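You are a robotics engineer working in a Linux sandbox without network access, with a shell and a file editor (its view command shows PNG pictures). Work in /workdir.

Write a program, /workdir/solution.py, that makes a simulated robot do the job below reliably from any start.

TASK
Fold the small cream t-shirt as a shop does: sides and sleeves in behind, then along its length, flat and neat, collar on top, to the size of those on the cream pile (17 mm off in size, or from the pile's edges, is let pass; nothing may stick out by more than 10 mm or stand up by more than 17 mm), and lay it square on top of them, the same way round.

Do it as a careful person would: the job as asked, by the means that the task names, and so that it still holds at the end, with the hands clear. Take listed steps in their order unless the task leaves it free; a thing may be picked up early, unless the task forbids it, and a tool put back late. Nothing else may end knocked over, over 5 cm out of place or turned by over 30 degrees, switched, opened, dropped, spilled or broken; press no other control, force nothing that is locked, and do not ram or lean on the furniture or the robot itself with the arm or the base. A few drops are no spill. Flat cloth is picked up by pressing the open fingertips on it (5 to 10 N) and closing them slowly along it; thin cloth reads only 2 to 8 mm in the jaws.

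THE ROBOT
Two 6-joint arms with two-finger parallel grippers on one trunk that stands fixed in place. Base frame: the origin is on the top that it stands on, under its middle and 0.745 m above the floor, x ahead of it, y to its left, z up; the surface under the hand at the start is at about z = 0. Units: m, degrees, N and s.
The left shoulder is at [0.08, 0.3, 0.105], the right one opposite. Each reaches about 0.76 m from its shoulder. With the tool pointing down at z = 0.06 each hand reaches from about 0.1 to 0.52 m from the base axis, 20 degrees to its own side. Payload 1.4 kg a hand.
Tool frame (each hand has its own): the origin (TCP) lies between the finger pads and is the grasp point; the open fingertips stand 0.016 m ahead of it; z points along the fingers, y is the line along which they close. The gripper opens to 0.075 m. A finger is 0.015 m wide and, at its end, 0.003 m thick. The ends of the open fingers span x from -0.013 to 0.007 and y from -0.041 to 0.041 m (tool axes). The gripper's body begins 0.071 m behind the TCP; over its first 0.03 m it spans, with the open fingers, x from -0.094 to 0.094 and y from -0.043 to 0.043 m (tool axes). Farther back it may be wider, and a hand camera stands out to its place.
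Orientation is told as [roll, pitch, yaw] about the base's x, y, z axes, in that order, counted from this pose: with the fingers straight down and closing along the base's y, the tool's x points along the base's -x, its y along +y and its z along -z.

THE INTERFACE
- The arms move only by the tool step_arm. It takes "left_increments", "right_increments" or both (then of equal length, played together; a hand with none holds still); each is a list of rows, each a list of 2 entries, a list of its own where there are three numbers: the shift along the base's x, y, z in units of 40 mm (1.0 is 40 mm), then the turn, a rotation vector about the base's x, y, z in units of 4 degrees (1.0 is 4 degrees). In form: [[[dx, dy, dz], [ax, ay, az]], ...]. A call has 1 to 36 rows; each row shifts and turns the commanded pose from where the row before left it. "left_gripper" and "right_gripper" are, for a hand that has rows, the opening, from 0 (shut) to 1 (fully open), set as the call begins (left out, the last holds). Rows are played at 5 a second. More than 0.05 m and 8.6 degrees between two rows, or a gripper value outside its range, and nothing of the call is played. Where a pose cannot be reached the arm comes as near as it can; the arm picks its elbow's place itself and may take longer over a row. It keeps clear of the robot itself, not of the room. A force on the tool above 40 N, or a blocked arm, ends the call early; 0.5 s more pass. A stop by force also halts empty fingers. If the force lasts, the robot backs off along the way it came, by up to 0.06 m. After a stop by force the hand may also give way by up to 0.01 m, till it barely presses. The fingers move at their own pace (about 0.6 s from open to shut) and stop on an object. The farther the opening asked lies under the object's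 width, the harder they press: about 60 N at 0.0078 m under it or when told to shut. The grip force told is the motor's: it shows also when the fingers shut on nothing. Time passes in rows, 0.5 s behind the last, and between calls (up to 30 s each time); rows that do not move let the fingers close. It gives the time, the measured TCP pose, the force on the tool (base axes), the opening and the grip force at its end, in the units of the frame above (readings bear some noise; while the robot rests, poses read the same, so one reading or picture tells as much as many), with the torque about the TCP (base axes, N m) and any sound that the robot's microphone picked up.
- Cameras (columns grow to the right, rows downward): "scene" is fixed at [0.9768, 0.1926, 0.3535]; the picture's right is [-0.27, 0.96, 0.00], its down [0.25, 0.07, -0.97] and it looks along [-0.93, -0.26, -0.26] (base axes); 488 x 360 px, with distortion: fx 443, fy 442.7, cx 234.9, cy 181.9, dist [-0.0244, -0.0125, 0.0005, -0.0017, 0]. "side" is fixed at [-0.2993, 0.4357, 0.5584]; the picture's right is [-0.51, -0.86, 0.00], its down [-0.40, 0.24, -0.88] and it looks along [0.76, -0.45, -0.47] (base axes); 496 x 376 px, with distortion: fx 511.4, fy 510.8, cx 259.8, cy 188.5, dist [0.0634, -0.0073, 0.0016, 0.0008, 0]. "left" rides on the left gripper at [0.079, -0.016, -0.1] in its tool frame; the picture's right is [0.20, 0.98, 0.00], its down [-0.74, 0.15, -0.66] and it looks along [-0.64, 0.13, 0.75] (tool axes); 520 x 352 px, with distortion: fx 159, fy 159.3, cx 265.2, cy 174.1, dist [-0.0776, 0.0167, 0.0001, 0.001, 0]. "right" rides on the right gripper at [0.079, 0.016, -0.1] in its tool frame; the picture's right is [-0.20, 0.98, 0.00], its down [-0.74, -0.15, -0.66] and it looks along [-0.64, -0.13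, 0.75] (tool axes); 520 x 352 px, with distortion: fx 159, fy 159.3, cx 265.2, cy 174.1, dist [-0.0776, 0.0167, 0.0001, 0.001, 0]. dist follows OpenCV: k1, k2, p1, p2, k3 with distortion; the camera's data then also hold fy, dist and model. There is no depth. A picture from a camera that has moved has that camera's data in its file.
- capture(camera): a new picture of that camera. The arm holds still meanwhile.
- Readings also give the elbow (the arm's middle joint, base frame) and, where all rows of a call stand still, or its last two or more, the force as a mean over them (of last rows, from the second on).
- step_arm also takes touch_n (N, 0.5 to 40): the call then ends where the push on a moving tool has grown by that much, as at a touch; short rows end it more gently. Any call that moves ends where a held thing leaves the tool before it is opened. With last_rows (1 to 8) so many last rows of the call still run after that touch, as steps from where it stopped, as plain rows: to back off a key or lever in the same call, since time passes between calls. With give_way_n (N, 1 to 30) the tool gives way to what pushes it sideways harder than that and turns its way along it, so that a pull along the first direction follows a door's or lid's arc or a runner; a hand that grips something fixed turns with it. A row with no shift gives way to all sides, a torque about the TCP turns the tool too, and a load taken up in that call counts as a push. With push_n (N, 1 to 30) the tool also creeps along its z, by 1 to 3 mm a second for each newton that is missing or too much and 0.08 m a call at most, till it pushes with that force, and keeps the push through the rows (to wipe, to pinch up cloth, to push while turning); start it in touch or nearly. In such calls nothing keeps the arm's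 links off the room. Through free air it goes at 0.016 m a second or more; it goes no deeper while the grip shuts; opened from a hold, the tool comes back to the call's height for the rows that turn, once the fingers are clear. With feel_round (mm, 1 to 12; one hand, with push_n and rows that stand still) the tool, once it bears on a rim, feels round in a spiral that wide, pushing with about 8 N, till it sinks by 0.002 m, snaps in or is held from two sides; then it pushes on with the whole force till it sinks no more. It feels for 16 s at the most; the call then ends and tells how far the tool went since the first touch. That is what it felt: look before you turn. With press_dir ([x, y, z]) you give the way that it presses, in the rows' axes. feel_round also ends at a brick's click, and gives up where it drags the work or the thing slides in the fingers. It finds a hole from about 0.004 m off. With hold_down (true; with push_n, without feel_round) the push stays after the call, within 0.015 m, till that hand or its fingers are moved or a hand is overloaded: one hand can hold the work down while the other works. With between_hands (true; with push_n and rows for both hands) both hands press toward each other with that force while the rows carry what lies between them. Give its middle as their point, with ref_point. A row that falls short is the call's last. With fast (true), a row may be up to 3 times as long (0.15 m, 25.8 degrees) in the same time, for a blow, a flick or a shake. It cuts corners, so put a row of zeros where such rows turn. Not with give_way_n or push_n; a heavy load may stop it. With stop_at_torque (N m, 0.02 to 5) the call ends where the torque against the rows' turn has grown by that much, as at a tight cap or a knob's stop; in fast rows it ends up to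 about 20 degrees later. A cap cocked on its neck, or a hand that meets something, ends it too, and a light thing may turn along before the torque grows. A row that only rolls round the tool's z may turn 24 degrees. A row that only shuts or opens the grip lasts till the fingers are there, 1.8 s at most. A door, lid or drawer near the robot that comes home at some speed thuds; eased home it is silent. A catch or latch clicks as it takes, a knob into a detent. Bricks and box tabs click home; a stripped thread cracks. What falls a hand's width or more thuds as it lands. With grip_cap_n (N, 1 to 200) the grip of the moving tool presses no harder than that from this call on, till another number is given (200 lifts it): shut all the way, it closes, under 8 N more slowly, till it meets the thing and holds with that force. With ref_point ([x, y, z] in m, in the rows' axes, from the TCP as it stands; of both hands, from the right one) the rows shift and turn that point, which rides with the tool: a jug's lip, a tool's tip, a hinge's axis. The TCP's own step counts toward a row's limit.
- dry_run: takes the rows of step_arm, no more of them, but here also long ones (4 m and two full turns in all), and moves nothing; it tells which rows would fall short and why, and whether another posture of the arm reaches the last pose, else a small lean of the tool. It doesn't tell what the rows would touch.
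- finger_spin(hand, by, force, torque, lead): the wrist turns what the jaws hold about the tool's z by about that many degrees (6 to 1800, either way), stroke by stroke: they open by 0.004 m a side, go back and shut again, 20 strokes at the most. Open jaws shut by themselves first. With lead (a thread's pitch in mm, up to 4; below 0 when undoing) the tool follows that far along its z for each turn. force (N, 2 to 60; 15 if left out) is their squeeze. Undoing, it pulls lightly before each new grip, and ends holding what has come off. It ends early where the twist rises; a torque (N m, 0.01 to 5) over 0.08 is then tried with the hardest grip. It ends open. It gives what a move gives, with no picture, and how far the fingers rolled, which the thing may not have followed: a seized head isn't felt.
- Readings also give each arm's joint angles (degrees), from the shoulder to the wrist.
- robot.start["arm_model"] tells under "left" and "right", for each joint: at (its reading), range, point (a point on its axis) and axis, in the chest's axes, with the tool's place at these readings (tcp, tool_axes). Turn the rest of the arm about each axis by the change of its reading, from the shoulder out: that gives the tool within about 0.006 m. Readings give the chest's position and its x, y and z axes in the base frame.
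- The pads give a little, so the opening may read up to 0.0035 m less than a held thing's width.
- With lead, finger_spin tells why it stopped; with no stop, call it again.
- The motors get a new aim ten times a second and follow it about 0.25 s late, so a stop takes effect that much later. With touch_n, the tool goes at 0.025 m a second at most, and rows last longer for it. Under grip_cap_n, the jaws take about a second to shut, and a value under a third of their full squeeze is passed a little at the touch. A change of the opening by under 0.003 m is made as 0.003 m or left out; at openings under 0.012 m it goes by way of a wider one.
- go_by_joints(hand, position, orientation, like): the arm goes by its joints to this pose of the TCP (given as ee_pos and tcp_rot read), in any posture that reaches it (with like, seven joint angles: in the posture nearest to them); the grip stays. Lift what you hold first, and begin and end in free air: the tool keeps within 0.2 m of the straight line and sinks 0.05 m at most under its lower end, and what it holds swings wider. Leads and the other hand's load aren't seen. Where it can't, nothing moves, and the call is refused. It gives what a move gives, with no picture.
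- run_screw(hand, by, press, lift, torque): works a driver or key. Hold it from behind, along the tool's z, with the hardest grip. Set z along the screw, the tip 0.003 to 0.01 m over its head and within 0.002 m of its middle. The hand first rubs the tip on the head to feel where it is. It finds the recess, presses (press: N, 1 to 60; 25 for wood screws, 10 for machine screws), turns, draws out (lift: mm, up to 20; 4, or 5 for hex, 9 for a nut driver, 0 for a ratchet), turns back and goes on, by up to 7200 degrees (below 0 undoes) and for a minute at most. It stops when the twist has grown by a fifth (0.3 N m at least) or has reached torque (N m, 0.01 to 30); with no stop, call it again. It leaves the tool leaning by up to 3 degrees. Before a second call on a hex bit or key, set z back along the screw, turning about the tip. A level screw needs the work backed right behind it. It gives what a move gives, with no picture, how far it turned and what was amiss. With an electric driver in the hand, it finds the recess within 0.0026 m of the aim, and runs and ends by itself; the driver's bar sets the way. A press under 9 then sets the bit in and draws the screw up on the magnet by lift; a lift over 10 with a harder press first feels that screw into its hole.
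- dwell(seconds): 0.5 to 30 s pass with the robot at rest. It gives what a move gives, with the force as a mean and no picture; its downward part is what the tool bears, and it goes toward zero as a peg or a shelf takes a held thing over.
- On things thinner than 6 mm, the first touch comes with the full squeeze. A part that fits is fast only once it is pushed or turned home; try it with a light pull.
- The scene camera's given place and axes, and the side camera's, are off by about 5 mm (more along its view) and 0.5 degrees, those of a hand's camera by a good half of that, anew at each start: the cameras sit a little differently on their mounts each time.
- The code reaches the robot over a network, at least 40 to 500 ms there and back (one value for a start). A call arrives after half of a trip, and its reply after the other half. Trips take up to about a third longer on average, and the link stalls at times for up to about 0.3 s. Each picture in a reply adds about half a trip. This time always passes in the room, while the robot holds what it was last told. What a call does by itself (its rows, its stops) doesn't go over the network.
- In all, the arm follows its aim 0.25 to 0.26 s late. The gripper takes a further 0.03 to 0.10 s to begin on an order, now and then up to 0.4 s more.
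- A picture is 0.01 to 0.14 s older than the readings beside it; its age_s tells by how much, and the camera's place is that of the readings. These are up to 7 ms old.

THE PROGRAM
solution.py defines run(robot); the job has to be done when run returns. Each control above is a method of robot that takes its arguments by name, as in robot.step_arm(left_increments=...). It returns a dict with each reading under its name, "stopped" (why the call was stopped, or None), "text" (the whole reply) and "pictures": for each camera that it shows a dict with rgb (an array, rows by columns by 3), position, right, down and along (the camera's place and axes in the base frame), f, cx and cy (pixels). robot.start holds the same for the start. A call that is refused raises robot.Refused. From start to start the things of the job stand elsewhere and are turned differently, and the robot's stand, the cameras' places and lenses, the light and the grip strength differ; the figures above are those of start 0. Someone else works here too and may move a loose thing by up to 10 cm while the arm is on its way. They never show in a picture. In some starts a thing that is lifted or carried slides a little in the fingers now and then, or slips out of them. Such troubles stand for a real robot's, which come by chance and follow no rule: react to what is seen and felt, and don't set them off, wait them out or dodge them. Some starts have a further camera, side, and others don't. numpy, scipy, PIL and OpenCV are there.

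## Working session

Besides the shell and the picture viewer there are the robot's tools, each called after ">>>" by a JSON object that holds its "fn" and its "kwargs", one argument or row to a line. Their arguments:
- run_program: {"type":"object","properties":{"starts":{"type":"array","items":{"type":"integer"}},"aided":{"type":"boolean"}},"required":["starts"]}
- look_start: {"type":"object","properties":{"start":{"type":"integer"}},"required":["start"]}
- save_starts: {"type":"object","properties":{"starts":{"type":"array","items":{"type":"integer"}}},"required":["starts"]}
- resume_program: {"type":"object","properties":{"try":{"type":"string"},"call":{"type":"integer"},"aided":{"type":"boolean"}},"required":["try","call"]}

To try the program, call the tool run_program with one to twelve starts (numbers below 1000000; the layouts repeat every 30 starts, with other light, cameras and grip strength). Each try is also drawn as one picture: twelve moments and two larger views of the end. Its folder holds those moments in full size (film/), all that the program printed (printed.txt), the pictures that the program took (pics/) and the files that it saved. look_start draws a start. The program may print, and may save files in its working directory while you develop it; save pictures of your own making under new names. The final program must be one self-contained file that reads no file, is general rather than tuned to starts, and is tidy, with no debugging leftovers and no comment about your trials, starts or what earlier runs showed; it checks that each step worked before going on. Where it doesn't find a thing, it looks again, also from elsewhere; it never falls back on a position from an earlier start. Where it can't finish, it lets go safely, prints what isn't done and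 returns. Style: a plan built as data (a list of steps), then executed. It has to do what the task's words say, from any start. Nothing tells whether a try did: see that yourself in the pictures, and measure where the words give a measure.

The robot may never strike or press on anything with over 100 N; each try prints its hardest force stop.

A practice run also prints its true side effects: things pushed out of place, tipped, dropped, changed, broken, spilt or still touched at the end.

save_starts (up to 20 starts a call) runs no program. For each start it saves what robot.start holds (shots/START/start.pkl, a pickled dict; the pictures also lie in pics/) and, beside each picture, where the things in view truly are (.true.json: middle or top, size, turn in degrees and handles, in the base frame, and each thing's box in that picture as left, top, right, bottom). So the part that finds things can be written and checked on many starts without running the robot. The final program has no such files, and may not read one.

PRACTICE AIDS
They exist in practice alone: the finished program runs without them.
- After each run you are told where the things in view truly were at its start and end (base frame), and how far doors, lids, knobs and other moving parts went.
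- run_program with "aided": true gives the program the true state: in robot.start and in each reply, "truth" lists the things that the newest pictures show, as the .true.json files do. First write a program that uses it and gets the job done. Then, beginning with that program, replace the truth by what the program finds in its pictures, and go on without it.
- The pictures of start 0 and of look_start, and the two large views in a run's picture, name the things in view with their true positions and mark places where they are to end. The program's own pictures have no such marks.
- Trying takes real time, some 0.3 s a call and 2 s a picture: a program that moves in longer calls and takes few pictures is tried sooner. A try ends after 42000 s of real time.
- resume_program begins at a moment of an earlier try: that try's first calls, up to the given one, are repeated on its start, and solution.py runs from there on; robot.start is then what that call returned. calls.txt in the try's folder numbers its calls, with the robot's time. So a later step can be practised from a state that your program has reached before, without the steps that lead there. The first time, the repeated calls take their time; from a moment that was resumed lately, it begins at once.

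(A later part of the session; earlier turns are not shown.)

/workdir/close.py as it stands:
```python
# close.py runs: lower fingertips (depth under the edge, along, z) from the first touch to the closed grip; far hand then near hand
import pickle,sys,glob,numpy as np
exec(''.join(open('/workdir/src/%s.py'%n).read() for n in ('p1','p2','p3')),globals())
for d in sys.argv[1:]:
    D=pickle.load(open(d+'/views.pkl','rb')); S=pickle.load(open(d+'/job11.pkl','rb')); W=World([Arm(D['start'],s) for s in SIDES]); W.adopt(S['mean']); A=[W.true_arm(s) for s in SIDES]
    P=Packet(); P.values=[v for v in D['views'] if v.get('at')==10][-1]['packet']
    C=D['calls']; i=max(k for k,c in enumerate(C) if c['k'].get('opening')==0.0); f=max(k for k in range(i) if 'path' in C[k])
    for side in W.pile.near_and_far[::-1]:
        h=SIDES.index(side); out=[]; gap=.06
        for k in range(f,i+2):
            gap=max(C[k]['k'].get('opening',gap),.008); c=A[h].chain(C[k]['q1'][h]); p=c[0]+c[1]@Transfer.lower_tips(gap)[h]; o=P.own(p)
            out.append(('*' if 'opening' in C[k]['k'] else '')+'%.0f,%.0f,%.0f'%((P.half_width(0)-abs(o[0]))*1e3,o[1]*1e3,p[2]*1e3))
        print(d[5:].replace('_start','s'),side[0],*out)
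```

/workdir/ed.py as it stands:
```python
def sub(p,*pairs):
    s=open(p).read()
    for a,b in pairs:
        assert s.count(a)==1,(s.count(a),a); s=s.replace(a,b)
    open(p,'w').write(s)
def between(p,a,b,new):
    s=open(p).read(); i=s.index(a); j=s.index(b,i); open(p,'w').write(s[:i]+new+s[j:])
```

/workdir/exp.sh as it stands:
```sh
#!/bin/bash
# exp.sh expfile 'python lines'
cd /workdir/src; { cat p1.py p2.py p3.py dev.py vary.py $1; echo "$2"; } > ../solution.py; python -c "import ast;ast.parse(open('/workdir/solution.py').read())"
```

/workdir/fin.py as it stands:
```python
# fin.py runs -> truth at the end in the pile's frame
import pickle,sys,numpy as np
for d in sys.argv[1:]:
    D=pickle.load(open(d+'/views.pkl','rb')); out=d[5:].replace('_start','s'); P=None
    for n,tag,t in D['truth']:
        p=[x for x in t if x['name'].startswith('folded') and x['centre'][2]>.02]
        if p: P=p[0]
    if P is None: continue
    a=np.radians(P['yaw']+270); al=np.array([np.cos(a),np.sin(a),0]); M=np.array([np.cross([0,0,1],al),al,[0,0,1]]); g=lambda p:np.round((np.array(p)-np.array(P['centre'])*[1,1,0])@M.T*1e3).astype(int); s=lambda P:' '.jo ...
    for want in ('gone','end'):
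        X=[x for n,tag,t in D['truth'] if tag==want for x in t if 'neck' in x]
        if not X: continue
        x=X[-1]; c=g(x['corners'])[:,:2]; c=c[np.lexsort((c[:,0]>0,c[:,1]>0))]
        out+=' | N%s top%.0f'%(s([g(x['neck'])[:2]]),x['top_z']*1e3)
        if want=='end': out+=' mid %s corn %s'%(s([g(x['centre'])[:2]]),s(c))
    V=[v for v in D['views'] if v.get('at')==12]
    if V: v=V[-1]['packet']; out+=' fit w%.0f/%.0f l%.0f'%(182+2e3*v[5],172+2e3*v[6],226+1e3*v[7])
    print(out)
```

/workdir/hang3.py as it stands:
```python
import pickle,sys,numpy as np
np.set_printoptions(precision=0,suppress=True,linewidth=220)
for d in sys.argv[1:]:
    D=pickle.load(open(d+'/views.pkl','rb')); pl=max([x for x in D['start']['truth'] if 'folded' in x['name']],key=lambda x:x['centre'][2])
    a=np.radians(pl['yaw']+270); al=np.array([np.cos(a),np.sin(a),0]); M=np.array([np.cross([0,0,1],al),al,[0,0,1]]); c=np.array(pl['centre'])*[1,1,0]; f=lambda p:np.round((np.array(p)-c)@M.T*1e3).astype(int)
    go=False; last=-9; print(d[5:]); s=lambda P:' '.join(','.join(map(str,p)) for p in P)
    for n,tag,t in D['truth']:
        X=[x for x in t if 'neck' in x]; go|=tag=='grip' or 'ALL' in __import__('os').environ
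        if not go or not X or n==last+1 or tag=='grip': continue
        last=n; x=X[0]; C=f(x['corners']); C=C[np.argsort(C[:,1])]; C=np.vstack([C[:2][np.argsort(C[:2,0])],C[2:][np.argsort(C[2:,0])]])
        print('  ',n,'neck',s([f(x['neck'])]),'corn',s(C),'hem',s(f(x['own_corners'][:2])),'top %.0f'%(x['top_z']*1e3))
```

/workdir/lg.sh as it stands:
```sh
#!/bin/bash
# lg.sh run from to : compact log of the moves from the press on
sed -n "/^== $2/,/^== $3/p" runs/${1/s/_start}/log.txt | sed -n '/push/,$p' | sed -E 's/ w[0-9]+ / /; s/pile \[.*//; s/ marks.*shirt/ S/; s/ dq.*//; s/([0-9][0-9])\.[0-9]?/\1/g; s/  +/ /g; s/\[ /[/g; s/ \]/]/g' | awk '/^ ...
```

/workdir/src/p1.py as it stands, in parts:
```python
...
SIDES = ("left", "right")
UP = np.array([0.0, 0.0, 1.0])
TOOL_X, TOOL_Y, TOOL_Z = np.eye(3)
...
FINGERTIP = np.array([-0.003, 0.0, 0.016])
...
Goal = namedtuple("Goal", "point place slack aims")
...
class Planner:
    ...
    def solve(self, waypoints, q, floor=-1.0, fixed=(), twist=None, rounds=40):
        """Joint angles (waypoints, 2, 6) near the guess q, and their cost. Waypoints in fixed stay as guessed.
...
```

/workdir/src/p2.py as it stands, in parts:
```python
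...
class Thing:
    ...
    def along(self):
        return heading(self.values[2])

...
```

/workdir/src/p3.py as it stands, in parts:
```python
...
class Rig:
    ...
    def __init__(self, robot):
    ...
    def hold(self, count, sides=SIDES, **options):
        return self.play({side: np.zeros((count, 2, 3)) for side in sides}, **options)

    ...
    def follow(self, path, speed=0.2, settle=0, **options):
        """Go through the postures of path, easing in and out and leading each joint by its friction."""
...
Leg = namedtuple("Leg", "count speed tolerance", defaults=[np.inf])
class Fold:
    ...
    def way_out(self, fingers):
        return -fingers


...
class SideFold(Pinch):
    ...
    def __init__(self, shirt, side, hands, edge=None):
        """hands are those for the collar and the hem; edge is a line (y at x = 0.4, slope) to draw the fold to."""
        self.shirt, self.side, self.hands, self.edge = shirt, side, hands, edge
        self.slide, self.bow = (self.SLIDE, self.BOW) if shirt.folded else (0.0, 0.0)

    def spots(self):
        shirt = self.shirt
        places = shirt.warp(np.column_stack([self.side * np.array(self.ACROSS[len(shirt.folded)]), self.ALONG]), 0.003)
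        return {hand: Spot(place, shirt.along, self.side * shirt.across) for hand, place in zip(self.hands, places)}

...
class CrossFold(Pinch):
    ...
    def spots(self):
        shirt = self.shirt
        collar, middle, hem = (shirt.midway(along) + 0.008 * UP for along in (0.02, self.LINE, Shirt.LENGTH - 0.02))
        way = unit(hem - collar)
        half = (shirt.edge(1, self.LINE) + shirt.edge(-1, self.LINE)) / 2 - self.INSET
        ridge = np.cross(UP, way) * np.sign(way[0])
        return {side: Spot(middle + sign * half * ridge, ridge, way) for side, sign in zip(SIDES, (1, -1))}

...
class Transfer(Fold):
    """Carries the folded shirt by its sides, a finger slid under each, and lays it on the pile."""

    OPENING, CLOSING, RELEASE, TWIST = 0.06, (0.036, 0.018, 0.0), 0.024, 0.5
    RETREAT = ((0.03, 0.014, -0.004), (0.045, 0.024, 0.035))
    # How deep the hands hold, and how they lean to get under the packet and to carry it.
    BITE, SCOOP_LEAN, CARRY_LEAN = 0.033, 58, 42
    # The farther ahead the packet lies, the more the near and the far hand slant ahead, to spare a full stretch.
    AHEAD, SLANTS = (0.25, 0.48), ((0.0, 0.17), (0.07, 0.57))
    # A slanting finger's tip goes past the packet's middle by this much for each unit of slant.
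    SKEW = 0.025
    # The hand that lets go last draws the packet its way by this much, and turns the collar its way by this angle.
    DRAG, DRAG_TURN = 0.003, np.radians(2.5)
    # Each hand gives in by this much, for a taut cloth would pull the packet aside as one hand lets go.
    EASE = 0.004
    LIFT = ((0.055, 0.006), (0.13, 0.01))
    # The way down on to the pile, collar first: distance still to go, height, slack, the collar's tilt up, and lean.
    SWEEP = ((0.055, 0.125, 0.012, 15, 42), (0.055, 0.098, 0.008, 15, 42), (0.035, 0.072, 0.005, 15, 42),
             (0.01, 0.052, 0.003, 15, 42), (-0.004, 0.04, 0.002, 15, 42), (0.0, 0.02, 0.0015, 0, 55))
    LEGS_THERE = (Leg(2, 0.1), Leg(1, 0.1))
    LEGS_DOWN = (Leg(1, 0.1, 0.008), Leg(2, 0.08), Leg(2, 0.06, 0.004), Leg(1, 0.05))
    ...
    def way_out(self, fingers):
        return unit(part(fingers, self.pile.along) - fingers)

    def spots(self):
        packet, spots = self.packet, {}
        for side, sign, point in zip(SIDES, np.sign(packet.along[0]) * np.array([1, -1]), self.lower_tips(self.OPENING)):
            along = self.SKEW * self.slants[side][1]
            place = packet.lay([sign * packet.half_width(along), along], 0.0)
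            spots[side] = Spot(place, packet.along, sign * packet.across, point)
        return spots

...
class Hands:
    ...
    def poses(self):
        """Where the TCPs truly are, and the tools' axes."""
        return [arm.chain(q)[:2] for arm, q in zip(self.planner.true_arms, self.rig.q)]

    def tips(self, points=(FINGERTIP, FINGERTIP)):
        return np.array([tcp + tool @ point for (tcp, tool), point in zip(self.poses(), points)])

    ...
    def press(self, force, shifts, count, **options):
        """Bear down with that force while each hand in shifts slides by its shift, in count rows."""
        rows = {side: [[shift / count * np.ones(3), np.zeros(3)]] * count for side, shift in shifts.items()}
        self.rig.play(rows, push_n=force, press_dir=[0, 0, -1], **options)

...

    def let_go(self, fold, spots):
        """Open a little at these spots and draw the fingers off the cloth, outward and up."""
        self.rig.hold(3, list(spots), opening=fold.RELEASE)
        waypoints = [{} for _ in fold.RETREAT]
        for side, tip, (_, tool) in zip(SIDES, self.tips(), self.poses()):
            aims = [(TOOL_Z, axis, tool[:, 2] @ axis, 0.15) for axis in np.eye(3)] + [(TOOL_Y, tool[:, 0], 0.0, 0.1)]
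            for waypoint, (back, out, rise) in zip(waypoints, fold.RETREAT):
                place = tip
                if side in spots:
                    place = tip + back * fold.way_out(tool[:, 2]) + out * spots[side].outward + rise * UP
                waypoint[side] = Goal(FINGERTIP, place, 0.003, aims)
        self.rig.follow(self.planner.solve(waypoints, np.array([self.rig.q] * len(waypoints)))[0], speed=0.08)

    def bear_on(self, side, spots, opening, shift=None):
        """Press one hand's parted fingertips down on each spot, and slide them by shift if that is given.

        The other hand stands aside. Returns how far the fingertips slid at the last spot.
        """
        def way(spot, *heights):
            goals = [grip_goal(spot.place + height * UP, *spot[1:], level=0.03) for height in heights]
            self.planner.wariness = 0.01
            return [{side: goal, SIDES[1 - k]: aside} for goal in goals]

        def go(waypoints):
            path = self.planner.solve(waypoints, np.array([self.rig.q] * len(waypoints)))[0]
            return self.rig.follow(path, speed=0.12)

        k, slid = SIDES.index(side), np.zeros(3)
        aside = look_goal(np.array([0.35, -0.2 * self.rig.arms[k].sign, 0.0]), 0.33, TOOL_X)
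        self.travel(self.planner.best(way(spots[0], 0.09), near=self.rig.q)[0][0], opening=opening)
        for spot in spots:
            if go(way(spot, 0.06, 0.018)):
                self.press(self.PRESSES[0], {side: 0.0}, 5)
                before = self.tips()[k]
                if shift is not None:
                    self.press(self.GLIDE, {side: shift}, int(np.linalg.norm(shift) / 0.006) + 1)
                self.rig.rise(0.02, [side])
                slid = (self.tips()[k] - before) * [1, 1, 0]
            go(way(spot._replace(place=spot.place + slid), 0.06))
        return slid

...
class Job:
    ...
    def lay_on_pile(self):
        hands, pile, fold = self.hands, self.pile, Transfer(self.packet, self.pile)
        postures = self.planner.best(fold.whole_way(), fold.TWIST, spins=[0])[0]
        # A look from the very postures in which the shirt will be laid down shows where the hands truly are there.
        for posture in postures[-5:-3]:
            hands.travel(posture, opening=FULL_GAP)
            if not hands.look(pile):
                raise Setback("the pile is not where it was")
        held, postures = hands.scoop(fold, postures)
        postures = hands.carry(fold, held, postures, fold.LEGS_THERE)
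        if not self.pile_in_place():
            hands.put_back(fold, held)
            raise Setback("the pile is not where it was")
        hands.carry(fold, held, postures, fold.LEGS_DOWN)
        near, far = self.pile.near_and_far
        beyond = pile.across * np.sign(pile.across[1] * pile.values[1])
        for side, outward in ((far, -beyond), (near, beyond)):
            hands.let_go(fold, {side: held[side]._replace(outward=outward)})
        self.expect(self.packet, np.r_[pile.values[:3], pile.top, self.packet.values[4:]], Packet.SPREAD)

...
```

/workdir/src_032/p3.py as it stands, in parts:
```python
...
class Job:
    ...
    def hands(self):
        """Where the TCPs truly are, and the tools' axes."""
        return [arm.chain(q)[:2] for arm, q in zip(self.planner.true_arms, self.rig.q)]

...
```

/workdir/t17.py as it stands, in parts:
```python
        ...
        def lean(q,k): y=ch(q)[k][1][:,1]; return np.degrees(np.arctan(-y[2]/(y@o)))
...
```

```bash
cd /workdir && R="runs/041_start59 runs/042_start80 runs/043_start44"; python fin.py $R; python close.py $R; python strain.py $R; python hang3.py $R | cut -c1-200 | sed 's/ hem.*top/ top/';  ./lg.sh 041s59 10 11 170 | grep -v '^ fit' | tail -12;  python top.py v/t.jpg 3 330 041s59 042s80 043s44
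```

```text
041s59 | N-43,-75 top82 | N-43,-75 top73 mid -51,10 corn -116,-79 16,-115 -121,108 32,105 fit w187/175 l220
042s80 | N-1,-67 top93 | N-2,-67 top80 mid -5,8 corn -91,-92 79,-84 -75,108 87,92 fit w212/168 l214
043s44 | N-6,-76 top93 | N-8,-75 top82 mid -3,13 corn -97,-88 77,-101 -80,108 87,104 fit w195/170 l224
041s59 l -17,14,5 -17,18,3 13,26,3 32,26,3 31,26,3 *35,22,3 *40,18,4 *43,15,10 47,16,9
041s59 r -16,4,4 -15,6,4 17,13,3 33,14,3 35,14,4 *36,11,4 *39,6,5 *41,3,9 44,2,8
042s80 l -17,15,6 -17,16,3 14,27,3 36,27,3 35,27,3 *36,23,3 *37,19,3 *41,17,6 43,18,6
042s80 r -17,5,9 -16,6,0 19,15,1 34,15,1 35,14,1 *39,9,1 *39,8,2 *41,7,4 46,6,5
043s44 r -18,-2,9 -18,-3,0 32,-7,-0 34,-8,-0 35,-8,-1 *38,-6,3 *31,-8,0 *33,-5,3 35,-6,4
043s44 l -17,-0,4 -16,-2,1 24,2,2 31,2,2 32,1,2 *34,2,5 *33,1,6 *36,1,9 38,1,8
041s59 84+38/-6 77+9/-4 78+8/-3 76+10/-2 70+17/+3 73+17/-0 75+25/+2 75+20/+0 75+23/+5 75+20/+3 86+11/-0 | far 38,15>46,20 near -35,-2>-37,-2>-39,-1
042s80 95+32/-3 88+7/-2 88+7/-3 87+3/+1 85+11/+3 86+8/-1 86+13/+1 87+8/-3 87+8/+3 87+10/+2 91+6/+1 | far 46,16>48,18 near -40,2>-41,2>-42,3
043s44 104+13/+0 100+5/+1 102+4/-2 97+6/-2 98-1/-11 97-1/-7 97+3/-1 97+5/+7 97+4/-0 97+4/-2 | far 53,-6>53,-5 near -44,-6>-44,-6>-44,-5
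041_start59
   9 neck 280,-139,50 corn 197,-93,58 353,-166,67 259,60,75 407,8,85 top 137
   11 neck 67,-148,129 corn -24,-124,149 146,-155,132 0,33,156 155,19,158 top 225
   14 neck -17,-41,117 corn -95,-18,143 60,-42,103 -78,140,134 82,121,130 top 212
   16 neck -14,-55,63 corn -97,-29,84 64,-59,56 -80,119,61 79,107,67 top 151
   18 neck 0,-70,44 corn -94,-72,54 72,-92,45 -81,98,50 75,89,59 top 123
   20 neck 1,-71,44 corn -92,-75,53 71,-93,44 -80,97,51 76,89,59 top 121
   22 neck 5,-73,43 corn -86,-79,43 75,-90,55 -81,98,49 74,93,58 top 104
   24 neck 2,-73,43 corn -90,-75,53 69,-100,45 -81,100,49 75,94,57 top 102
   26 neck -40,-73,43 corn -115,-74,25 19,-113,56 -115,109,35 38,99,61 top 81
   30 neck -40,-73,43 corn -113,-75,25 18,-114,55 -115,111,32 37,106,54 top 73
042_start80
   9 neck 314,-69,55 corn 220,-55,78 400,-88,71 265,109,92 420,56,95 top 145
   11 neck 84,-118,125 corn -7,-115,161 174,-124,124 15,46,162 173,21,147 top 214
   14 neck 4,-22,119 corn -85,-21,154 94,-22,120 -69,141,145 92,112,139 top 206
   16 neck 2,-20,111 corn -87,-19,149 92,-22,111 -69,143,137 92,113,126 top 200
   18 neck 0,-34,56 corn -91,-30,92 90,-38,55 -73,128,68 88,104,60 top 141
   20 neck 5,-66,44 corn -88,-75,70 88,-65,54 -74,95,61 85,79,61 top 119
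   22 neck 6,-67,43 corn -82,-90,59 88,-66,53 -73,97,55 86,82,61 top 98
   24 neck 6,-67,43 corn -82,-91,59 88,-67,53 -74,97,53 87,85,60 top 98
   26 neck 0,-66,43 corn -91,-89,49 79,-79,56 -77,103,48 86,87,60 top 93
   30 neck -1,-66,43 corn -91,-92,49 79,-83,53 -75,109,46 87,93,56 top 80
043_start44
   9 neck 278,-127,82 corn 192,-115,114 364,-134,90 216,37,85 379,46,87 top 153
   11 neck 87,-47,128 corn 7,-37,171 181,-50,129 26,112,134 189,116,125 top 206
   14 neck -11,-29,138 corn -89,-10,182 84,-28,139 -72,127,113 90,128,105 top 209
   16 neck -7,-46,85 corn -90,-33,122 86,-42,93 -78,115,65 87,125,65 top 154
   18 neck -11,-79,52 corn -95,-69,87 81,-81,61 -79,104,68 86,102,50 top 121
   20 neck -6,-76,43 corn -91,-73,57 80,-91,49 -80,102,68 86,103,48 top 98
   22 neck -6,-76,43 corn -91,-73,57 80,-93,48 -80,102,68 86,103,48 top 98
   24 neck -5,-76,43 corn -94,-82,50 80,-95,48 -79,108,66 87,104,48 top 93
   28 neck -7,-75,43 corn -96,-88,51 78,-101,48 -79,108,48 88,104,46 top 82
t235 n8 tips [549 96 105] [536 20 104] gap [8.3 9.3] Fz -1.0 -1.3  miss [-9. -0.1 -24] [-6.2 -0.9 -23]
t238 n15 tips [456 -117 180] [427 -180 182] gap [8.3 9.] Fz -1.1 1.0  miss [-3.6 0.9 7.1] [4.1 4.1 7.8]
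t241 n9 tips [532 -229 162] [499 -293 171] gap [8.3 9.] Fz 0.5 -1.2  miss [0. -3.6 -0.1] [1.1 0.1 3.]
t243 n6 tips [520 -224 103] [484 -290 110] gap [8.3 9.] Fz -1.1 -0.3  miss [-4. 2. -11] [1.3 0.2 -6.]
t246 n7 tips [487 -216 79] [446 -278 84] gap [8.3 9.] Fz -0.6 0.6  miss [-1.4 -3.2 -4.1] [-0.7 -2.3 0.3]
t247 n3 tips [486 -213 81] [445 -276 82] gap [8.3 9.] Fz -0.4 0.4  miss [-2.3 0.1 -1.8] [-0.8 0.2 -1.3]
t249 n5 tips [491 -214 65] [447 -276 66] gap [8.3 9.] Fz -1.1 0.4  miss [-1.5 0.3 1.8] [-2.9 1.7 3.2]
t255 n3 open=0.024 tips [499 -209 64] [447 -278 64] gap [24 9.] Fz 0.8 0.4 
t257 n7 tips [533 -150 129] [447 -278 63] gap [24 9.] Fz -0.6 0.4  miss [10 1. 7.4] [-0. -0.3 -0.3]
t259 n3 open=0.024 tips [533 -150 132] [447 -280 62] gap [24 24] Fz -0.2 -0.4 
t261 n7 tips [533 -150 132] [429 -336 129] gap [24 24] Fz -0.3 -0.7  miss [0. 0. -0.] [3.5 -5.5 -0.4]
== 11 press it flat call 179
```

View /workdir/v/t.jpg

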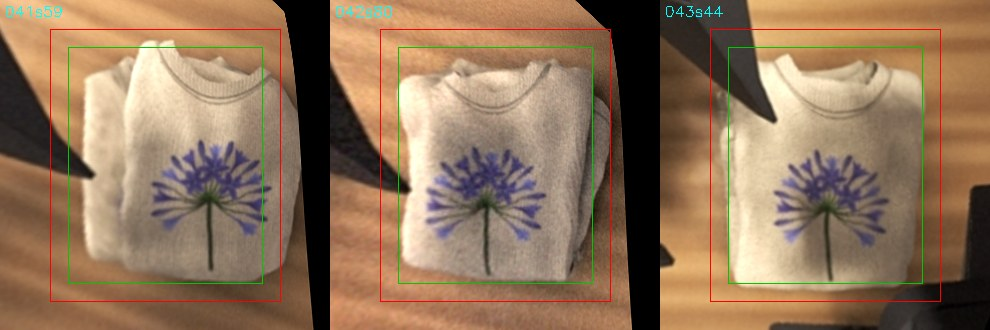

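```bash
cd /workdir && for v in 032 033 037; do sed -n '/^class Transfer/,/def __init__/p' src_$v/p3.py | grep -v '^$'; done; ls runs | awk -F_ '{print $1}' | uniq -c | tail -14 | tr '\n' ' '
```

```text
class Transfer(Fold):
    """Carries the folded shirt by its sides, a finger slid under each, and lays it on the pile."""
    OPENING, THINNEST, TWIST = 0.06, 0.0052, 0.5
    LEAN, LINE, BITE, SLACK, NECK = 64, 0.108, 0.02, 0.003, 0.104
    RELEASE, RETREAT = 0.024, ((0.03, 0.014, -0.004), (0.045, 0.024, 0.035))
    LIFT = ((0.055, 0.006), (0.13, 0.01))
    # The way down on to the pile, away from the robot: distance still to go, height, slack and how far the front is tipped up.
    SWEEP = ((0.05, 0.12, 0.012, 15), (0.05, 0.095, 0.008, 15), (0.035, 0.07, 0.005, 15), (0.012, 0.048, 0.003, 15),
             (-0.003, 0.032, 0.002, 15), (0.0, 0.02, 0.0015, 3))
    def __init__(self, shirt, pile):
class Transfer(Fold):
    """Carries the folded shirt by its sides, a finger slid under each, and lays it on the pile."""
    OPENING, RELEASE, TWIST = 0.06, 0.024, 0.5
    RETREAT = ((0.03, 0.014, -0.004), (0.045, 0.024, 0.035))
    # Where the hands hold, from the packet's middle, how deep, and how they lean to get under it and to carry it.
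    LINE, BITE, SCOOP_LEAN, CARRY_LEAN = -0.002, 0.022, 64, 42
    LIFT = ((0.055, 0.006), (0.13, 0.01))
    # The way down on to the pile, collar first: distance still to go, height, slack, the collar's tilt up, and lean.
    SWEEP = ((0.055, 0.125, 0.012, 15, 42), (0.055, 0.098, 0.008, 15, 42), (0.035, 0.072, 0.005, 15, 42),
             (0.01, 0.052, 0.003, 15, 42), (-0.004, 0.04, 0.002, 15, 42), (0.0, 0.02, 0.0015, 0, 55))
    LEGS_THERE = (Leg(2, 0.1), Leg(1, 0.1))
    LEGS_DOWN = (Leg(1, 0.1, 0.008), Leg(2, 0.08), Leg(2, 0.06, 0.004), Leg(1, 0.05))
    def __init__(self, packet, pile):
class Transfer(Fold):
    """Carries the folded shirt by its sides, a finger slid under each, and lays it on the pile."""
    OPENING, CLOSING, RELEASE, TWIST = 0.06, (0.036, 0.018, 0.0), 0.024, 0.5
    RETREAT = ((0.03, 0.014, -0.004), (0.045, 0.024, 0.035))
    # Where the hands hold, from the packet's middle, how deep, and how they lean to get under it and to carry it.
    LINE, BITE, SCOOP_LEAN, CARRY_LEAN = 0.002, 0.034, 64, 42
    # Each hand gives in by this much, for a taut cloth would pull the packet aside as one hand lets go.
    EASE = 0.004
    LIFT = ((0.055, 0.006), (0.13, 0.01))
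    # The way down on to the pile, collar first: distance still to go, height, slack, the collar's tilt up, and lean.
    SWEEP = ((0.055, 0.125, 0.012, 15, 42), (0.055, 0.098, 0.008, 15, 42), (0.035, 0.072, 0.005, 15, 42),
             (0.01, 0.052, 0.003, 15, 42), (-0.004, 0.04, 0.002, 15, 42), (0.0, 0.02, 0.0015, 0, 55))
    LEGS_THERE = (Leg(2, 0.1), Leg(1, 0.1))
    LEGS_DOWN = (Leg(1, 0.1, 0.008), Leg(2, 0.08), Leg(2, 0.06, 0.004), Leg(1, 0.05))
    def __init__(self, packet, pile):
      1 030       1 031       1 032       2 033       1 034       1 035       1 036       8 037       8 038       1 039       8 040       1 041       1 042       1 043 
```

```bash
cd /workdir && python - <<'E'
from ed import *
between('src/p3.py','    def let_go(self, fold, spots):','    def bear_on(','''    def glide(self, ways):
        """Take the fingertips through the places in ways, turning as little as can be. A hand with no way stays."""
        waypoints = [{} for _ in next(iter(ways.values()))]
        for side, tip, (_, tool) in zip(SIDES, self.tips(), self.poses()):
            aims = [(TOOL_Z, axis, tool[:, 2] @ axis, 0.15) for axis in np.eye(3)] + [(TOOL_Y, tool[:, 0], 0.0, 0.1)]
            for waypoint, place in zip(waypoints, ways.get(side, itertools.repeat(tip))):
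                waypoint[side] = Goal(FINGERTIP, place, 0.003, aims)
        self.rig.follow(self.planner.solve(waypoints, np.array([self.rig.q] * len(waypoints)))[0], speed=0.08)

    def let_go(self, fold, spots):
        """Open a little at these spots and draw the fingers off the cloth, outward and up."""
        self.rig.hold(3, list(spots), opening=fold.RELEASE)
        self.glide({side: [tip + back * fold.way_out(tool[:, 2]) + out * spots[side].outward + rise * UP
                           for back, out, rise in fold.RETREAT]
                    for side, tip, (_, tool) in zip(SIDES, self.tips(), self.poses()) if side in spots})

    def let_go_in_turn(self, fold, spots):
        """The first hand lets go and then holds the cloth down, so that the second does not draw it along."""
        first, second = spots
        place = self.tips()[SIDES.index(first)]
        self.let_go(fold, {first: spots[first]})
        self.glide({first: [place + 0.055 * UP, place + 0.022 * UP]})
        self.press(self.GLIDE, {first: 0.0}, 5)
        self.let_go(fold, {second: spots[second]})
        self.rig.rise(0.02, [first])
        self.glide({first: [place + 0.06 * UP]})

''')
sub('src/p3.py',('''        for side, outward in ((far, -beyond), (near, beyond)):
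            hands.let_go(fold, {side: held[side]._replace(outward=outward)})
''','''        hands.let_go_in_turn(fold, {far: held[far]._replace(outward=-beyond), near: held[near]._replace(outward=beyond)})
'''),
('along = self.SKEW *','along = self.LINE + self.SKEW *'),
('''    # How deep the hands hold, and how they lean to get under the packet and to carry it.
    BITE, SCOOP_LEAN, CARRY_LEAN = 0.033, 58, 42
''','''    # Where the hands hold, from the packet's middle, how deep, and how they lean to get under it and to carry it.
    LINE, BITE, SCOOP_LEAN, CARRY_LEAN = 0.0, 0.033, 58, 42
'''),('DRAG, DRAG_TURN = 0.003,','DRAG, DRAG_TURN = 0.0,'))
E
cat > src/va.py <<'E'
Transfer.LINE=.008
Transfer.SWEEP=((-.05,.125,.012,-15,42),(-.05,.1,.008,-15,42),(-.035,.072,.005,-15,42),(-.01,.05,.003,-15,42),(.008,.036,.002,-15,42),(0,.02,.0015,0,55))
E
cat > src/vb.py <<'E'
Transfer.SWEEP=((.04,.125,.012,15,42),(.04,.098,.008,15,42),(.02,.072,.005,15,42),(-.03,.05,.003,10,42),(-.03,.028,.002,0,48),(0,.02,.0015,0,55))
E
./exp.sh va.py 'RESUME=("040_start%d"%START,10,10)'
```

```text
(no output)
```

>>> {"fn": "resume_program", "kwargs": {
  "try": "040_start59",
  "call": 127,
  "aided": true
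}}

```text
start 59: the program ran to its end; ended at 313 s after 83 calls; force stops 0; side effects: none; picture: runs/044_start59/film.png
truly, at the start (base frame, m): small cream t-shirt middle [0.317, 0.123, 0.002], its own corners (two of the hem, then the upper outer ends) [[0.563, -0.021, 0.002], [0.532, 0.31, 0.002], [0.18, 0.364, 0.003], [0.226, -0.138, 0.003]], the middle of its top edge [0.115, 0.105, 0.002], 100% lying open; folded cream t-shirt middle [0.471, -0.245, 0.031], turned 66.0 degrees; folded cream t-shirt middle [0.477, -0.243, 0.01], turned 63.0 degrees; paper offcut middle [0.42, 0.58, 0.015], its own corners [[0.477, 0.545, 0.015], [0.482, 0.605, 0.015], [0.363, 0.615, 0.015], [0.358, 0.555, 0.015]], 100% lying open; blank watercolour sheet middle [0.405, 0.73, 0.015], its own corners [[0.495, 0.675, 0.015], [0.489, 0.794, 0.015], [0.315, 0.785, 0.015], [0.321, 0.666, 0.015]], 100% lying open
truly, at the end (base frame, m): small cream t-shirt middle [0.462, -0.347, 0.039], its own corners (two of the hem, then the upper outer ends) [[0.415, -0.327, 0.018], [0.414, -0.289, 0.045], [0.409, -0.335, 0.039], [0.422, -0.27, 0.043]], the middle of its top edge [0.358, -0.292, 0.043], 24% lying open; folded cream t-shirt middle [0.472, -0.244, 0.031], turned 67.0 degrees; folded cream t-shirt middle [0.478, -0.242, 0.01], turned 64.0 degrees
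The shirt lies folded on the pile.
```

>>> {"fn": "resume_program", "kwargs": {
  "try": "040_start44",
  "call": 127,
  "aided": true
}}

```text
start 44: the program ran to its end; ended at 320 s after 83 calls; force stops 0; side effects: none; picture: runs/045_start44/film.png
truly, at the start (base frame, m): small cream t-shirt middle [0.412, -0.131, 0.002], its own corners (two of the hem, then the upper outer ends) [[0.183, 0.039, 0.002], [0.178, -0.294, 0.002], [0.522, -0.385, 0.003], [0.531, 0.119, 0.003]], the middle of its top edge [0.615, -0.134, 0.002], 100% lying open; folded cream t-shirt middle [0.277, 0.236, 0.031], turned -93.0 degrees; folded cream t-shirt middle [0.275, 0.224, 0.01], turned -95.0 degrees; paper offcut middle [0.28, -0.58, 0.015], its own corners [[0.223, -0.545, 0.015], [0.218, -0.605, 0.015], [0.337, -0.615, 0.015], [0.342, -0.555, 0.015]], 100% lying open; desk fan middle [0.702, -0.595, 0.215], turned -20.0 degrees
truly, at the end (base frame, m): small cream t-shirt middle [0.264, 0.244, 0.058], its own corners (two of the hem, then the upper outer ends) [[0.299, 0.265, 0.053], [0.324, 0.21, 0.048], [0.315, 0.281, 0.065], [0.322, 0.194, 0.05]], the middle of its top edge [0.371, 0.247, 0.043], 24% lying open; folded cream t-shirt middle [0.277, 0.236, 0.031], turned -93.0 degrees; folded cream t-shirt middle [0.275, 0.224, 0.01], turned -95.0 degrees
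The shirt lies folded on the pile.
```

```bash
cd /workdir && ./exp.sh vb.py 'RESUME=("040_start%d"%START,10,10)'
```

```text
(no output)
```

>>> {"fn": "resume_program", "kwargs": {
  "try": "040_start59",
  "call": 127,
  "aided": true
}}

```text
start 59: the program ran to its end; ended at 307 s after 86 calls; force stops 0; side effects: none; picture: runs/046_start59/film.png
truly, at the start (base frame, m): small cream t-shirt middle [0.317, 0.123, 0.002], its own corners (two of the hem, then the upper outer ends) [[0.563, -0.021, 0.002], [0.532, 0.31, 0.002], [0.18, 0.364, 0.003], [0.226, -0.138, 0.003]], the middle of its top edge [0.115, 0.105, 0.002], 100% lying open; folded cream t-shirt middle [0.471, -0.245, 0.031], turned 66.0 degrees; folded cream t-shirt middle [0.477, -0.243, 0.01], turned 63.0 degrees; paper offcut middle [0.42, 0.58, 0.015], its own corners [[0.477, 0.545, 0.015], [0.482, 0.605, 0.015], [0.363, 0.615, 0.015], [0.358, 0.555, 0.015]], 100% lying open; blank watercolour sheet middle [0.405, 0.73, 0.015], its own corners [[0.495, 0.675, 0.015], [0.489, 0.794, 0.015], [0.315, 0.785, 0.015], [0.321, 0.666, 0.015]], 100% lying open
truly, at the end (base frame, m): small cream t-shirt middle [0.45, -0.34, 0.04], its own corners (two of the hem, then the upper outer ends) [[0.407, -0.322, 0.012], [0.407, -0.282, 0.045], [0.397, -0.333, 0.036], [0.412, -0.264, 0.045]], the middle of its top edge [0.352, -0.28, 0.026], 23% lying open; folded cream t-shirt middle [0.473, -0.241, 0.031], turned 67.0 degrees; folded cream t-shirt middle [0.477, -0.242, 0.01], turned 63.0 degrees
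The shirt lies folded on the pile.
```

>>> {"fn": "resume_program", "kwargs": {
  "try": "040_start44",
  "call": 127,
  "aided": true
}}

```text
start 44: the program ran to its end; ended at 316 s after 83 calls; force stops 0; side effects: none; picture: runs/047_start44/film.png
truly, at the start (base frame, m): small cream t-shirt middle [0.412, -0.131, 0.002], its own corners (two of the hem, then the upper outer ends) [[0.183, 0.039, 0.002], [0.178, -0.294, 0.002], [0.522, -0.385, 0.003], [0.531, 0.119, 0.003]], the middle of its top edge [0.615, -0.134, 0.002], 100% lying open; folded cream t-shirt middle [0.277, 0.236, 0.031], turned -93.0 degrees; folded cream t-shirt middle [0.275, 0.224, 0.01], turned -95.0 degrees; paper offcut middle [0.28, -0.58, 0.015], its own corners [[0.223, -0.545, 0.015], [0.218, -0.605, 0.015], [0.337, -0.615, 0.015], [0.342, -0.555, 0.015]], 100% lying open; desk fan middle [0.702, -0.595, 0.215], turned -20.0 degrees
truly, at the end (base frame, m): small cream t-shirt middle [0.265, 0.237, 0.054], its own corners (two of the hem, then the upper outer ends) [[0.296, 0.262, 0.051], [0.335, 0.197, 0.048], [0.317, 0.278, 0.064], [0.329, 0.185, 0.052]], the middle of its top edge [0.379, 0.243, 0.043], 26% lying open; folded cream t-shirt middle [0.277, 0.236, 0.031], turned -93.0 degrees; folded cream t-shirt middle [0.275, 0.224, 0.01], turned -95.0 degrees
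The shirt lies folded on the pile.
```

```bash
cd /workdir && R=$(ls -d runs/04[4-7]*); python fin.py $R; python hang3.py $R | cut -c1-200 | sed 's/ hem.*top/ top/' | grep -v -E '^ +(9|11) '; python top.py v/t.jpg 4 330 044s59 045s44 046s59 047s44
```

```text
044s59 | N-85,-82 top165 | N-89,-86 top71 mid -99,31 corn -126,-75 -10,-83 -183,115 -38,137 fit w191/173 l213
045s44 | N-16,-92 top98 | N-16,-93 top82 mid -7,13 corn -102,-73 78,-96 -85,101 81,87 fit w183/174 l212
046s59 | N-87,-88 top161 | N-83,-96 top76 mid -100,18 corn -186,-43 -37,-118 -177,110 -31,111 fit w180/172 l218
047s44 | N-12,-100 top91 | N-12,-101 top81 mid 0,12 corn -100,-85 84,-103 -78,106 86,105 fit w192/170 l228
044_start59
   14 neck -14,-123,92 corn -106,-115,117 65,-120,95 -88,48,172 66,41,183 top 214
   16 neck -16,-110,43 corn -108,-101,68 63,-110,46 -91,62,126 64,58,133 top 167
   18 neck -10,-102,43 corn -105,-74,43 68,-99,50 -87,108,86 67,105,91 top 127
   20 neck -10,-101,43 corn -98,-81,41 63,-108,47 -83,108,59 71,99,70 top 107
   22 neck -11,-101,43 corn -99,-82,39 68,-100,50 -91,108,56 65,110,66 top 106
   24 neck -85,-80,45 corn -166,-52,64 -6,-84,48 -180,85,107 -35,130,63 top 165
   28 neck -89,-84,43 corn -126,-72,2 -10,-82,51 -179,118,21 -34,138,46 top 71
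045_start44
   14 neck -20,-108,97 corn -102,-107,135 69,-111,95 -74,44,138 85,24,122 top 190
   16 neck -18,-92,49 corn -99,-96,85 69,-107,43 -80,52,109 81,46,71 top 153
   18 neck -17,-90,43 corn -71,-95,43 77,-92,47 -86,88,65 81,80,53 top 112
   20 neck -17,-90,43 corn -72,-95,43 77,-92,46 -85,91,62 80,82,52 top 98
   22 neck -16,-91,43 corn -71,-95,43 78,-92,46 -85,91,61 80,83,52 top 98
   24 neck -16,-92,43 corn -101,-69,41 78,-93,45 -86,93,57 80,83,51 top 98
   28 neck -16,-93,43 corn -102,-73,41 78,-96,46 -85,101,48 81,87,47 top 82
046_start59
   14 neck -18,-50,116 corn -101,-32,146 61,-53,112 -81,123,126 79,113,139 top 211
   16 neck -14,-68,66 corn -101,-46,88 64,-70,66 -82,102,61 75,97,76 top 153
   18 neck -11,-110,42 corn -96,-112,46 67,-116,50 -91,66,51 66,67,59 top 110
   20 neck -11,-110,42 corn -95,-111,49 67,-117,50 -89,67,52 68,72,60 top 111
   22 neck -6,-105,43 corn -96,-92,52 72,-102,48 -83,93,64 73,89,57 top 106
   24 neck -8,-107,46 corn -97,-90,50 71,-102,50 -85,96,62 72,92,65 top 104
   26 neck -85,-85,52 corn -171,-51,77 -7,-93,48 -171,72,84 -16,111,61 top 162
   30 neck -80,-94,26 corn -182,-39,30 -35,-117,46 -171,113,18 -25,112,48 top 76
047_start44
   14 neck -8,-43,143 corn -85,-32,189 79,-49,151 -73,118,113 91,106,103 top 209
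   16 neck -5,-62,91 corn -87,-57,130 82,-62,106 -79,101,64 87,101,61 top 154
   18 neck -9,-117,40 corn -92,-110,72 79,-118,47 -82,72,69 82,79,66 top 105
   20 neck -11,-101,43 corn -93,-77,59 83,-99,49 -78,100,69 86,102,62 top 93
   22 neck -11,-100,43 corn -93,-77,59 83,-98,49 -79,102,67 87,104,61 top 93
   24 neck -12,-100,43 corn -99,-81,51 84,-99,47 -78,107,66 86,103,62 top 91
   28 neck -12,-101,43 corn -100,-85,51 84,-103,46 -78,106,48 86,105,55 top 81
```

View /workdir/v/t.jpg

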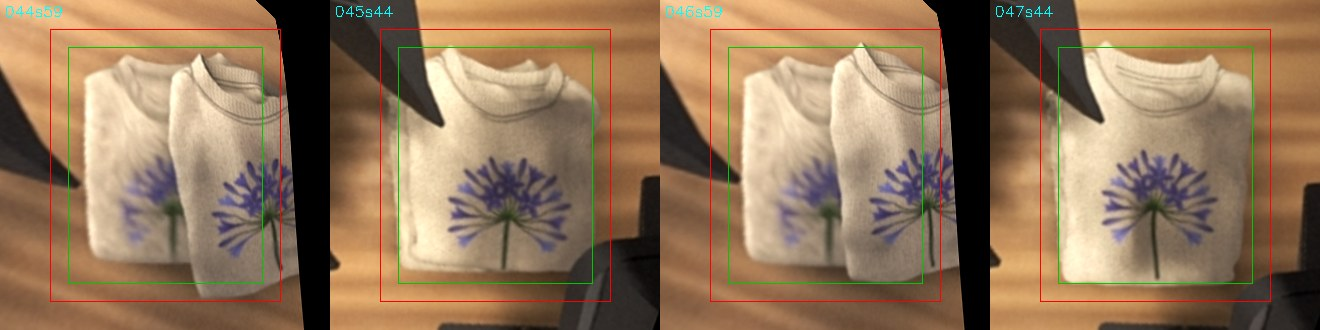

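```bash
cd /workdir && ./lg.sh 046s59 10 11 170 | grep -v '^ fit' | tail -11; python close.py runs/046_start59 runs/044_start59; H=.16 python crop.py v/c.jpg 4 360 046s59:gone:1:side 046s59:gone:1:scene 044s59:gone:1:side 044s59:gone:0:side; python - <<'E'
import cv2,glob,numpy as np
a=cv2.imread('/workdir/v/c.jpg'); b=[cv2.imread(glob.glob('/workdir/runs/%s/s*grip_right.jpg'%r)[0])[90:330,100:420] for r in ('046_start59','044_start59','040_start59')]
b=cv2.resize(np.hstack(b),(1440,360),interpolation=cv2.INTER_CUBIC); cv2.imwrite('/workdir/v/c.jpg',np.vstack([a,b]))
E
```

```text
t246 n3 tips [464 -204 70] [421 -269 72] gap [8.6 9.] Fz -1.6 -1.2  miss [0.4 -0.1 -1.8] [0.5 0.8 0.3]
t248 n6 tips [492 -216 78] [450 -281 69] gap [8.6 9.] Fz -0.1 0.1  miss [1.4 -0.6 14] [1. 0. 5.2]
t250 n3 open=0.024 tips [506 -205 78] [450 -287 67] gap [23 9.] Fz 0.1 0.1 
t252 n7 tips [530 -150 120] [450 -287 67] gap [23 9.] Fz -1.3 -0.2  miss [0.5 -2.5 -16] [0.1 -0. -0.1]
t254 n8 tips [487 -213 118] [450 -287 67] gap [23 9.] Fz 0.8 -1.1  miss [-5. 3. 18] [0. -0.1 0.]
t256 n5 push=3.0 tips [488 -214 105] [450 -287 67] gap [23 9.] Fz 0.9 0.0 
t257 n3 open=0.024 tips [489 -214 105] [450 -288 65] gap [23 24] Fz 1.2 -0.5 
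t259 n7 tips [489 -214 105] [430 -342 125] gap [23 24] Fz 0.5 -0.6  miss [-0. 0. -0.] [1.1 -3.5 -6.6]
t261 n3 tips [488 -214 108] [427 -343 124] gap [23 24] Fz -0.7 -1.7 
t262 n3 tips [493 -217 152] [427 -342 125] gap [23 24] Fz -0.5 0.0  miss [0.8 -0.3 13] [0.4 0.5 0.6]
== 11 press it flat call 183
046s59 l -18,14,6 -18,18,3 14,25,3 31,25,3 31,25,3 *36,21,3 *39,17,4 *42,14,9 46,16,9
046s59 r -16,2,4 -15,4,3 16,12,3 33,12,3 36,13,4 *36,8,4 *38,6,5 *40,4,9 42,2,8
044s59 l -16,23,5 -16,25,3 10,35,3 35,34,3 34,34,3 *36,30,3 *40,26,4 *43,22,9 47,24,9
044s59 r -16,14,6 -15,16,3 16,23,3 35,23,3 37,24,4 *37,19,4 *39,15,4 *41,12,8 44,11,7
```

View /workdir/v/c.jpg

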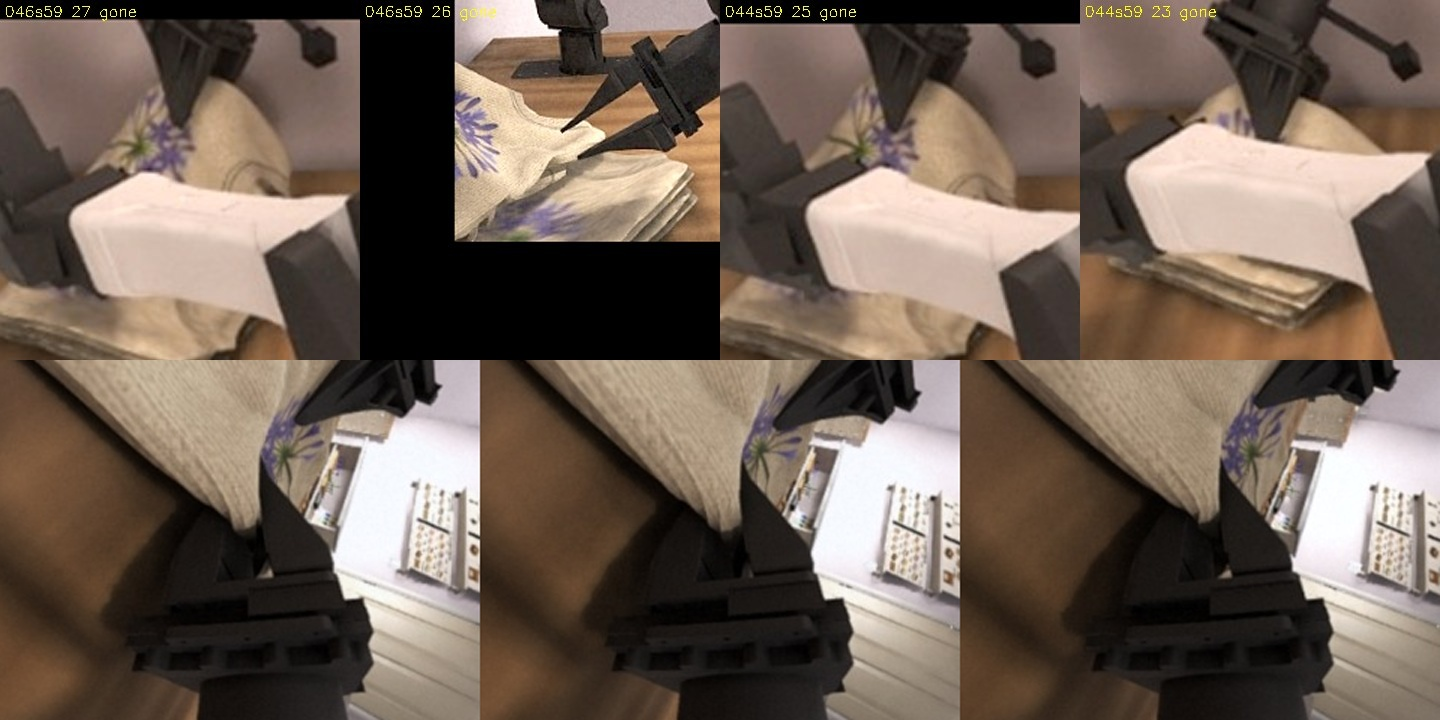

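```bash
cd /workdir && python - <<'E'
from ed import *
between('src/p3.py','    # The way down on to the pile','    def __init__(self, packet, pile)','''    # The way down on to the pile: toward the collar, which draws the folded end out straight, then back, which does
    # the same for the collar. Each stage: place along the pile, height, slack, the collar's tilt up, and lean.
    SWEEP = ((0.04, 0.125, 0.012, 15, 42), (0.04, 0.098, 0.008, 15, 42), (0.02, 0.074, 0.005, 15, 42),
             (-0.028, 0.052, 0.003, 10, 42), (-0.028, 0.03, 0.002, 0, 48), (0.003, 0.023, 0.0015, 0, 55))
    LEGS_THERE = (Leg(2, 0.1), Leg(1, 0.1))
    LEGS_DOWN = (Leg(1, 0.1, 0.008), Leg(2, 0.08), Leg(2, 0.06, 0.006), Leg(1, 0.05, 0.008))

''')
sub('src/p3.py',('(0.036, 0.018, 0.0), 0.024, 0.5','(0.036, 0.018, 0.0), 0.038, 0.5'),
('''place + 0.022 * UP]})
        self.press(self.GLIDE, {first: 0.0}, 5)''','''place + 0.02 * UP]})
        self.press(self.GLIDE, {first: 0.0}, 9)'''),
('place + 0.055 * UP, ','place + 0.06 * UP, '))
E
./exp.sh none.py 'RESUME=("040_start%d"%START,10,10)'
```

```text
(no output)
```

>>> {"fn": "resume_program", "kwargs": {
  "try": "040_start59",
  "call": 127,
  "aided": true
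}}

```text
start 59: the program ran to its end; ended at 311 s after 89 calls; force stops 0; side effects: none; picture: runs/048_start59/film.png
truly, at the start (base frame, m): small cream t-shirt middle [0.317, 0.123, 0.002], its own corners (two of the hem, then the upper outer ends) [[0.563, -0.021, 0.002], [0.532, 0.31, 0.002], [0.18, 0.364, 0.003], [0.226, -0.138, 0.003]], the middle of its top edge [0.115, 0.105, 0.002], 100% lying open; folded cream t-shirt middle [0.471, -0.245, 0.031], turned 66.0 degrees; folded cream t-shirt middle [0.477, -0.243, 0.01], turned 63.0 degrees; paper offcut middle [0.42, 0.58, 0.015], its own corners [[0.477, 0.545, 0.015], [0.482, 0.605, 0.015], [0.363, 0.615, 0.015], [0.358, 0.555, 0.015]], 100% lying open; blank watercolour sheet middle [0.405, 0.73, 0.015], its own corners [[0.495, 0.675, 0.015], [0.489, 0.794, 0.015], [0.315, 0.785, 0.015], [0.321, 0.666, 0.015]], 100% lying open
truly, at the end (base frame, m): small cream t-shirt middle [0.478, -0.257, 0.057], its own corners (two of the hem, then the upper outer ends) [[0.437, -0.263, 0.05], [0.437, -0.196, 0.046], [0.43, -0.253, 0.052], [0.439, -0.179, 0.047]], the middle of its top edge [0.37, -0.208, 0.044], 25% lying open; folded cream t-shirt middle [0.472, -0.245, 0.031], turned 67.0 degrees; folded cream t-shirt middle [0.477, -0.243, 0.01], turned 64.0 degrees
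The shirt lies folded on the pile.
```

>>> {"fn": "resume_program", "kwargs": {
  "try": "040_start80",
  "call": 120,
  "aided": true
}}

```text
start 80: the program ran to its end; ended at 334 s after 89 calls; force stops 0; side effects: none; picture: runs/049_start80/film.png
truly, at the start (base frame, m): small cream t-shirt middle [0.318, 0.12, 0.002], its own corners (two of the hem, then the upper outer ends) [[0.559, -0.033, 0.002], [0.539, 0.299, 0.002], [0.189, 0.365, 0.003], [0.218, -0.139, 0.003]], the middle of its top edge [0.115, 0.108, 0.002], 100% lying open; folded cream t-shirt middle [0.466, -0.206, 0.031], turned 74.0 degrees; folded cream t-shirt middle [0.471, -0.198, 0.01], turned 71.0 degrees; paper offcut middle [0.42, 0.58, 0.015], its own corners [[0.477, 0.545, 0.015], [0.482, 0.605, 0.015], [0.363, 0.615, 0.015], [0.358, 0.555, 0.015]], 100% lying open; blank watercolour sheet middle [0.405, 0.73, 0.015], its own corners [[0.495, 0.675, 0.015], [0.489, 0.794, 0.015], [0.315, 0.785, 0.015], [0.321, 0.666, 0.015]], 100% lying open
truly, at the end (base frame, m): small cream t-shirt middle [0.477, -0.21, 0.056], its own corners (two of the hem, then the upper outer ends) [[0.386, -0.27, 0.047], [0.442, -0.17, 0.057], [0.413, -0.251, 0.056], [0.437, -0.137, 0.058]], the middle of its top edge [0.373, -0.168, 0.044], 26% lying open; folded cream t-shirt middle [0.467, -0.205, 0.031], turned 75.0 degrees; folded cream t-shirt middle [0.471, -0.197, 0.01], turned 72.0 degrees
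The shirt lies folded on the pile.
```

>>> {"fn": "resume_program", "kwargs": {
  "try": "040_start44",
  "call": 127,
  "aided": true
}}

```text
start 44: the program ran to its end; ended at 313 s after 83 calls; force stops 0; side effects: none; picture: runs/050_start44/film.png
truly, at the start (base frame, m): small cream t-shirt middle [0.412, -0.131, 0.002], its own corners (two of the hem, then the upper outer ends) [[0.183, 0.039, 0.002], [0.178, -0.294, 0.002], [0.522, -0.385, 0.003], [0.531, 0.119, 0.003]], the middle of its top edge [0.615, -0.134, 0.002], 100% lying open; folded cream t-shirt middle [0.277, 0.236, 0.031], turned -93.0 degrees; folded cream t-shirt middle [0.275, 0.224, 0.01], turned -95.0 degrees; paper offcut middle [0.28, -0.58, 0.015], its own corners [[0.223, -0.545, 0.015], [0.218, -0.605, 0.015], [0.337, -0.615, 0.015], [0.342, -0.555, 0.015]], 100% lying open; desk fan middle [0.702, -0.595, 0.215], turned -20.0 degrees
truly, at the end (base frame, m): small cream t-shirt middle [0.265, 0.239, 0.055], its own corners (two of the hem, then the upper outer ends) [[0.294, 0.265, 0.051], [0.334, 0.203, 0.048], [0.315, 0.28, 0.064], [0.329, 0.19, 0.051]], the middle of its top edge [0.379, 0.247, 0.043], 27% lying open; folded cream t-shirt middle [0.276, 0.236, 0.031], turned -93.0 degrees; folded cream t-shirt middle [0.275, 0.224, 0.01], turned -95.0 degrees
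The shirt lies folded on the pile.
```

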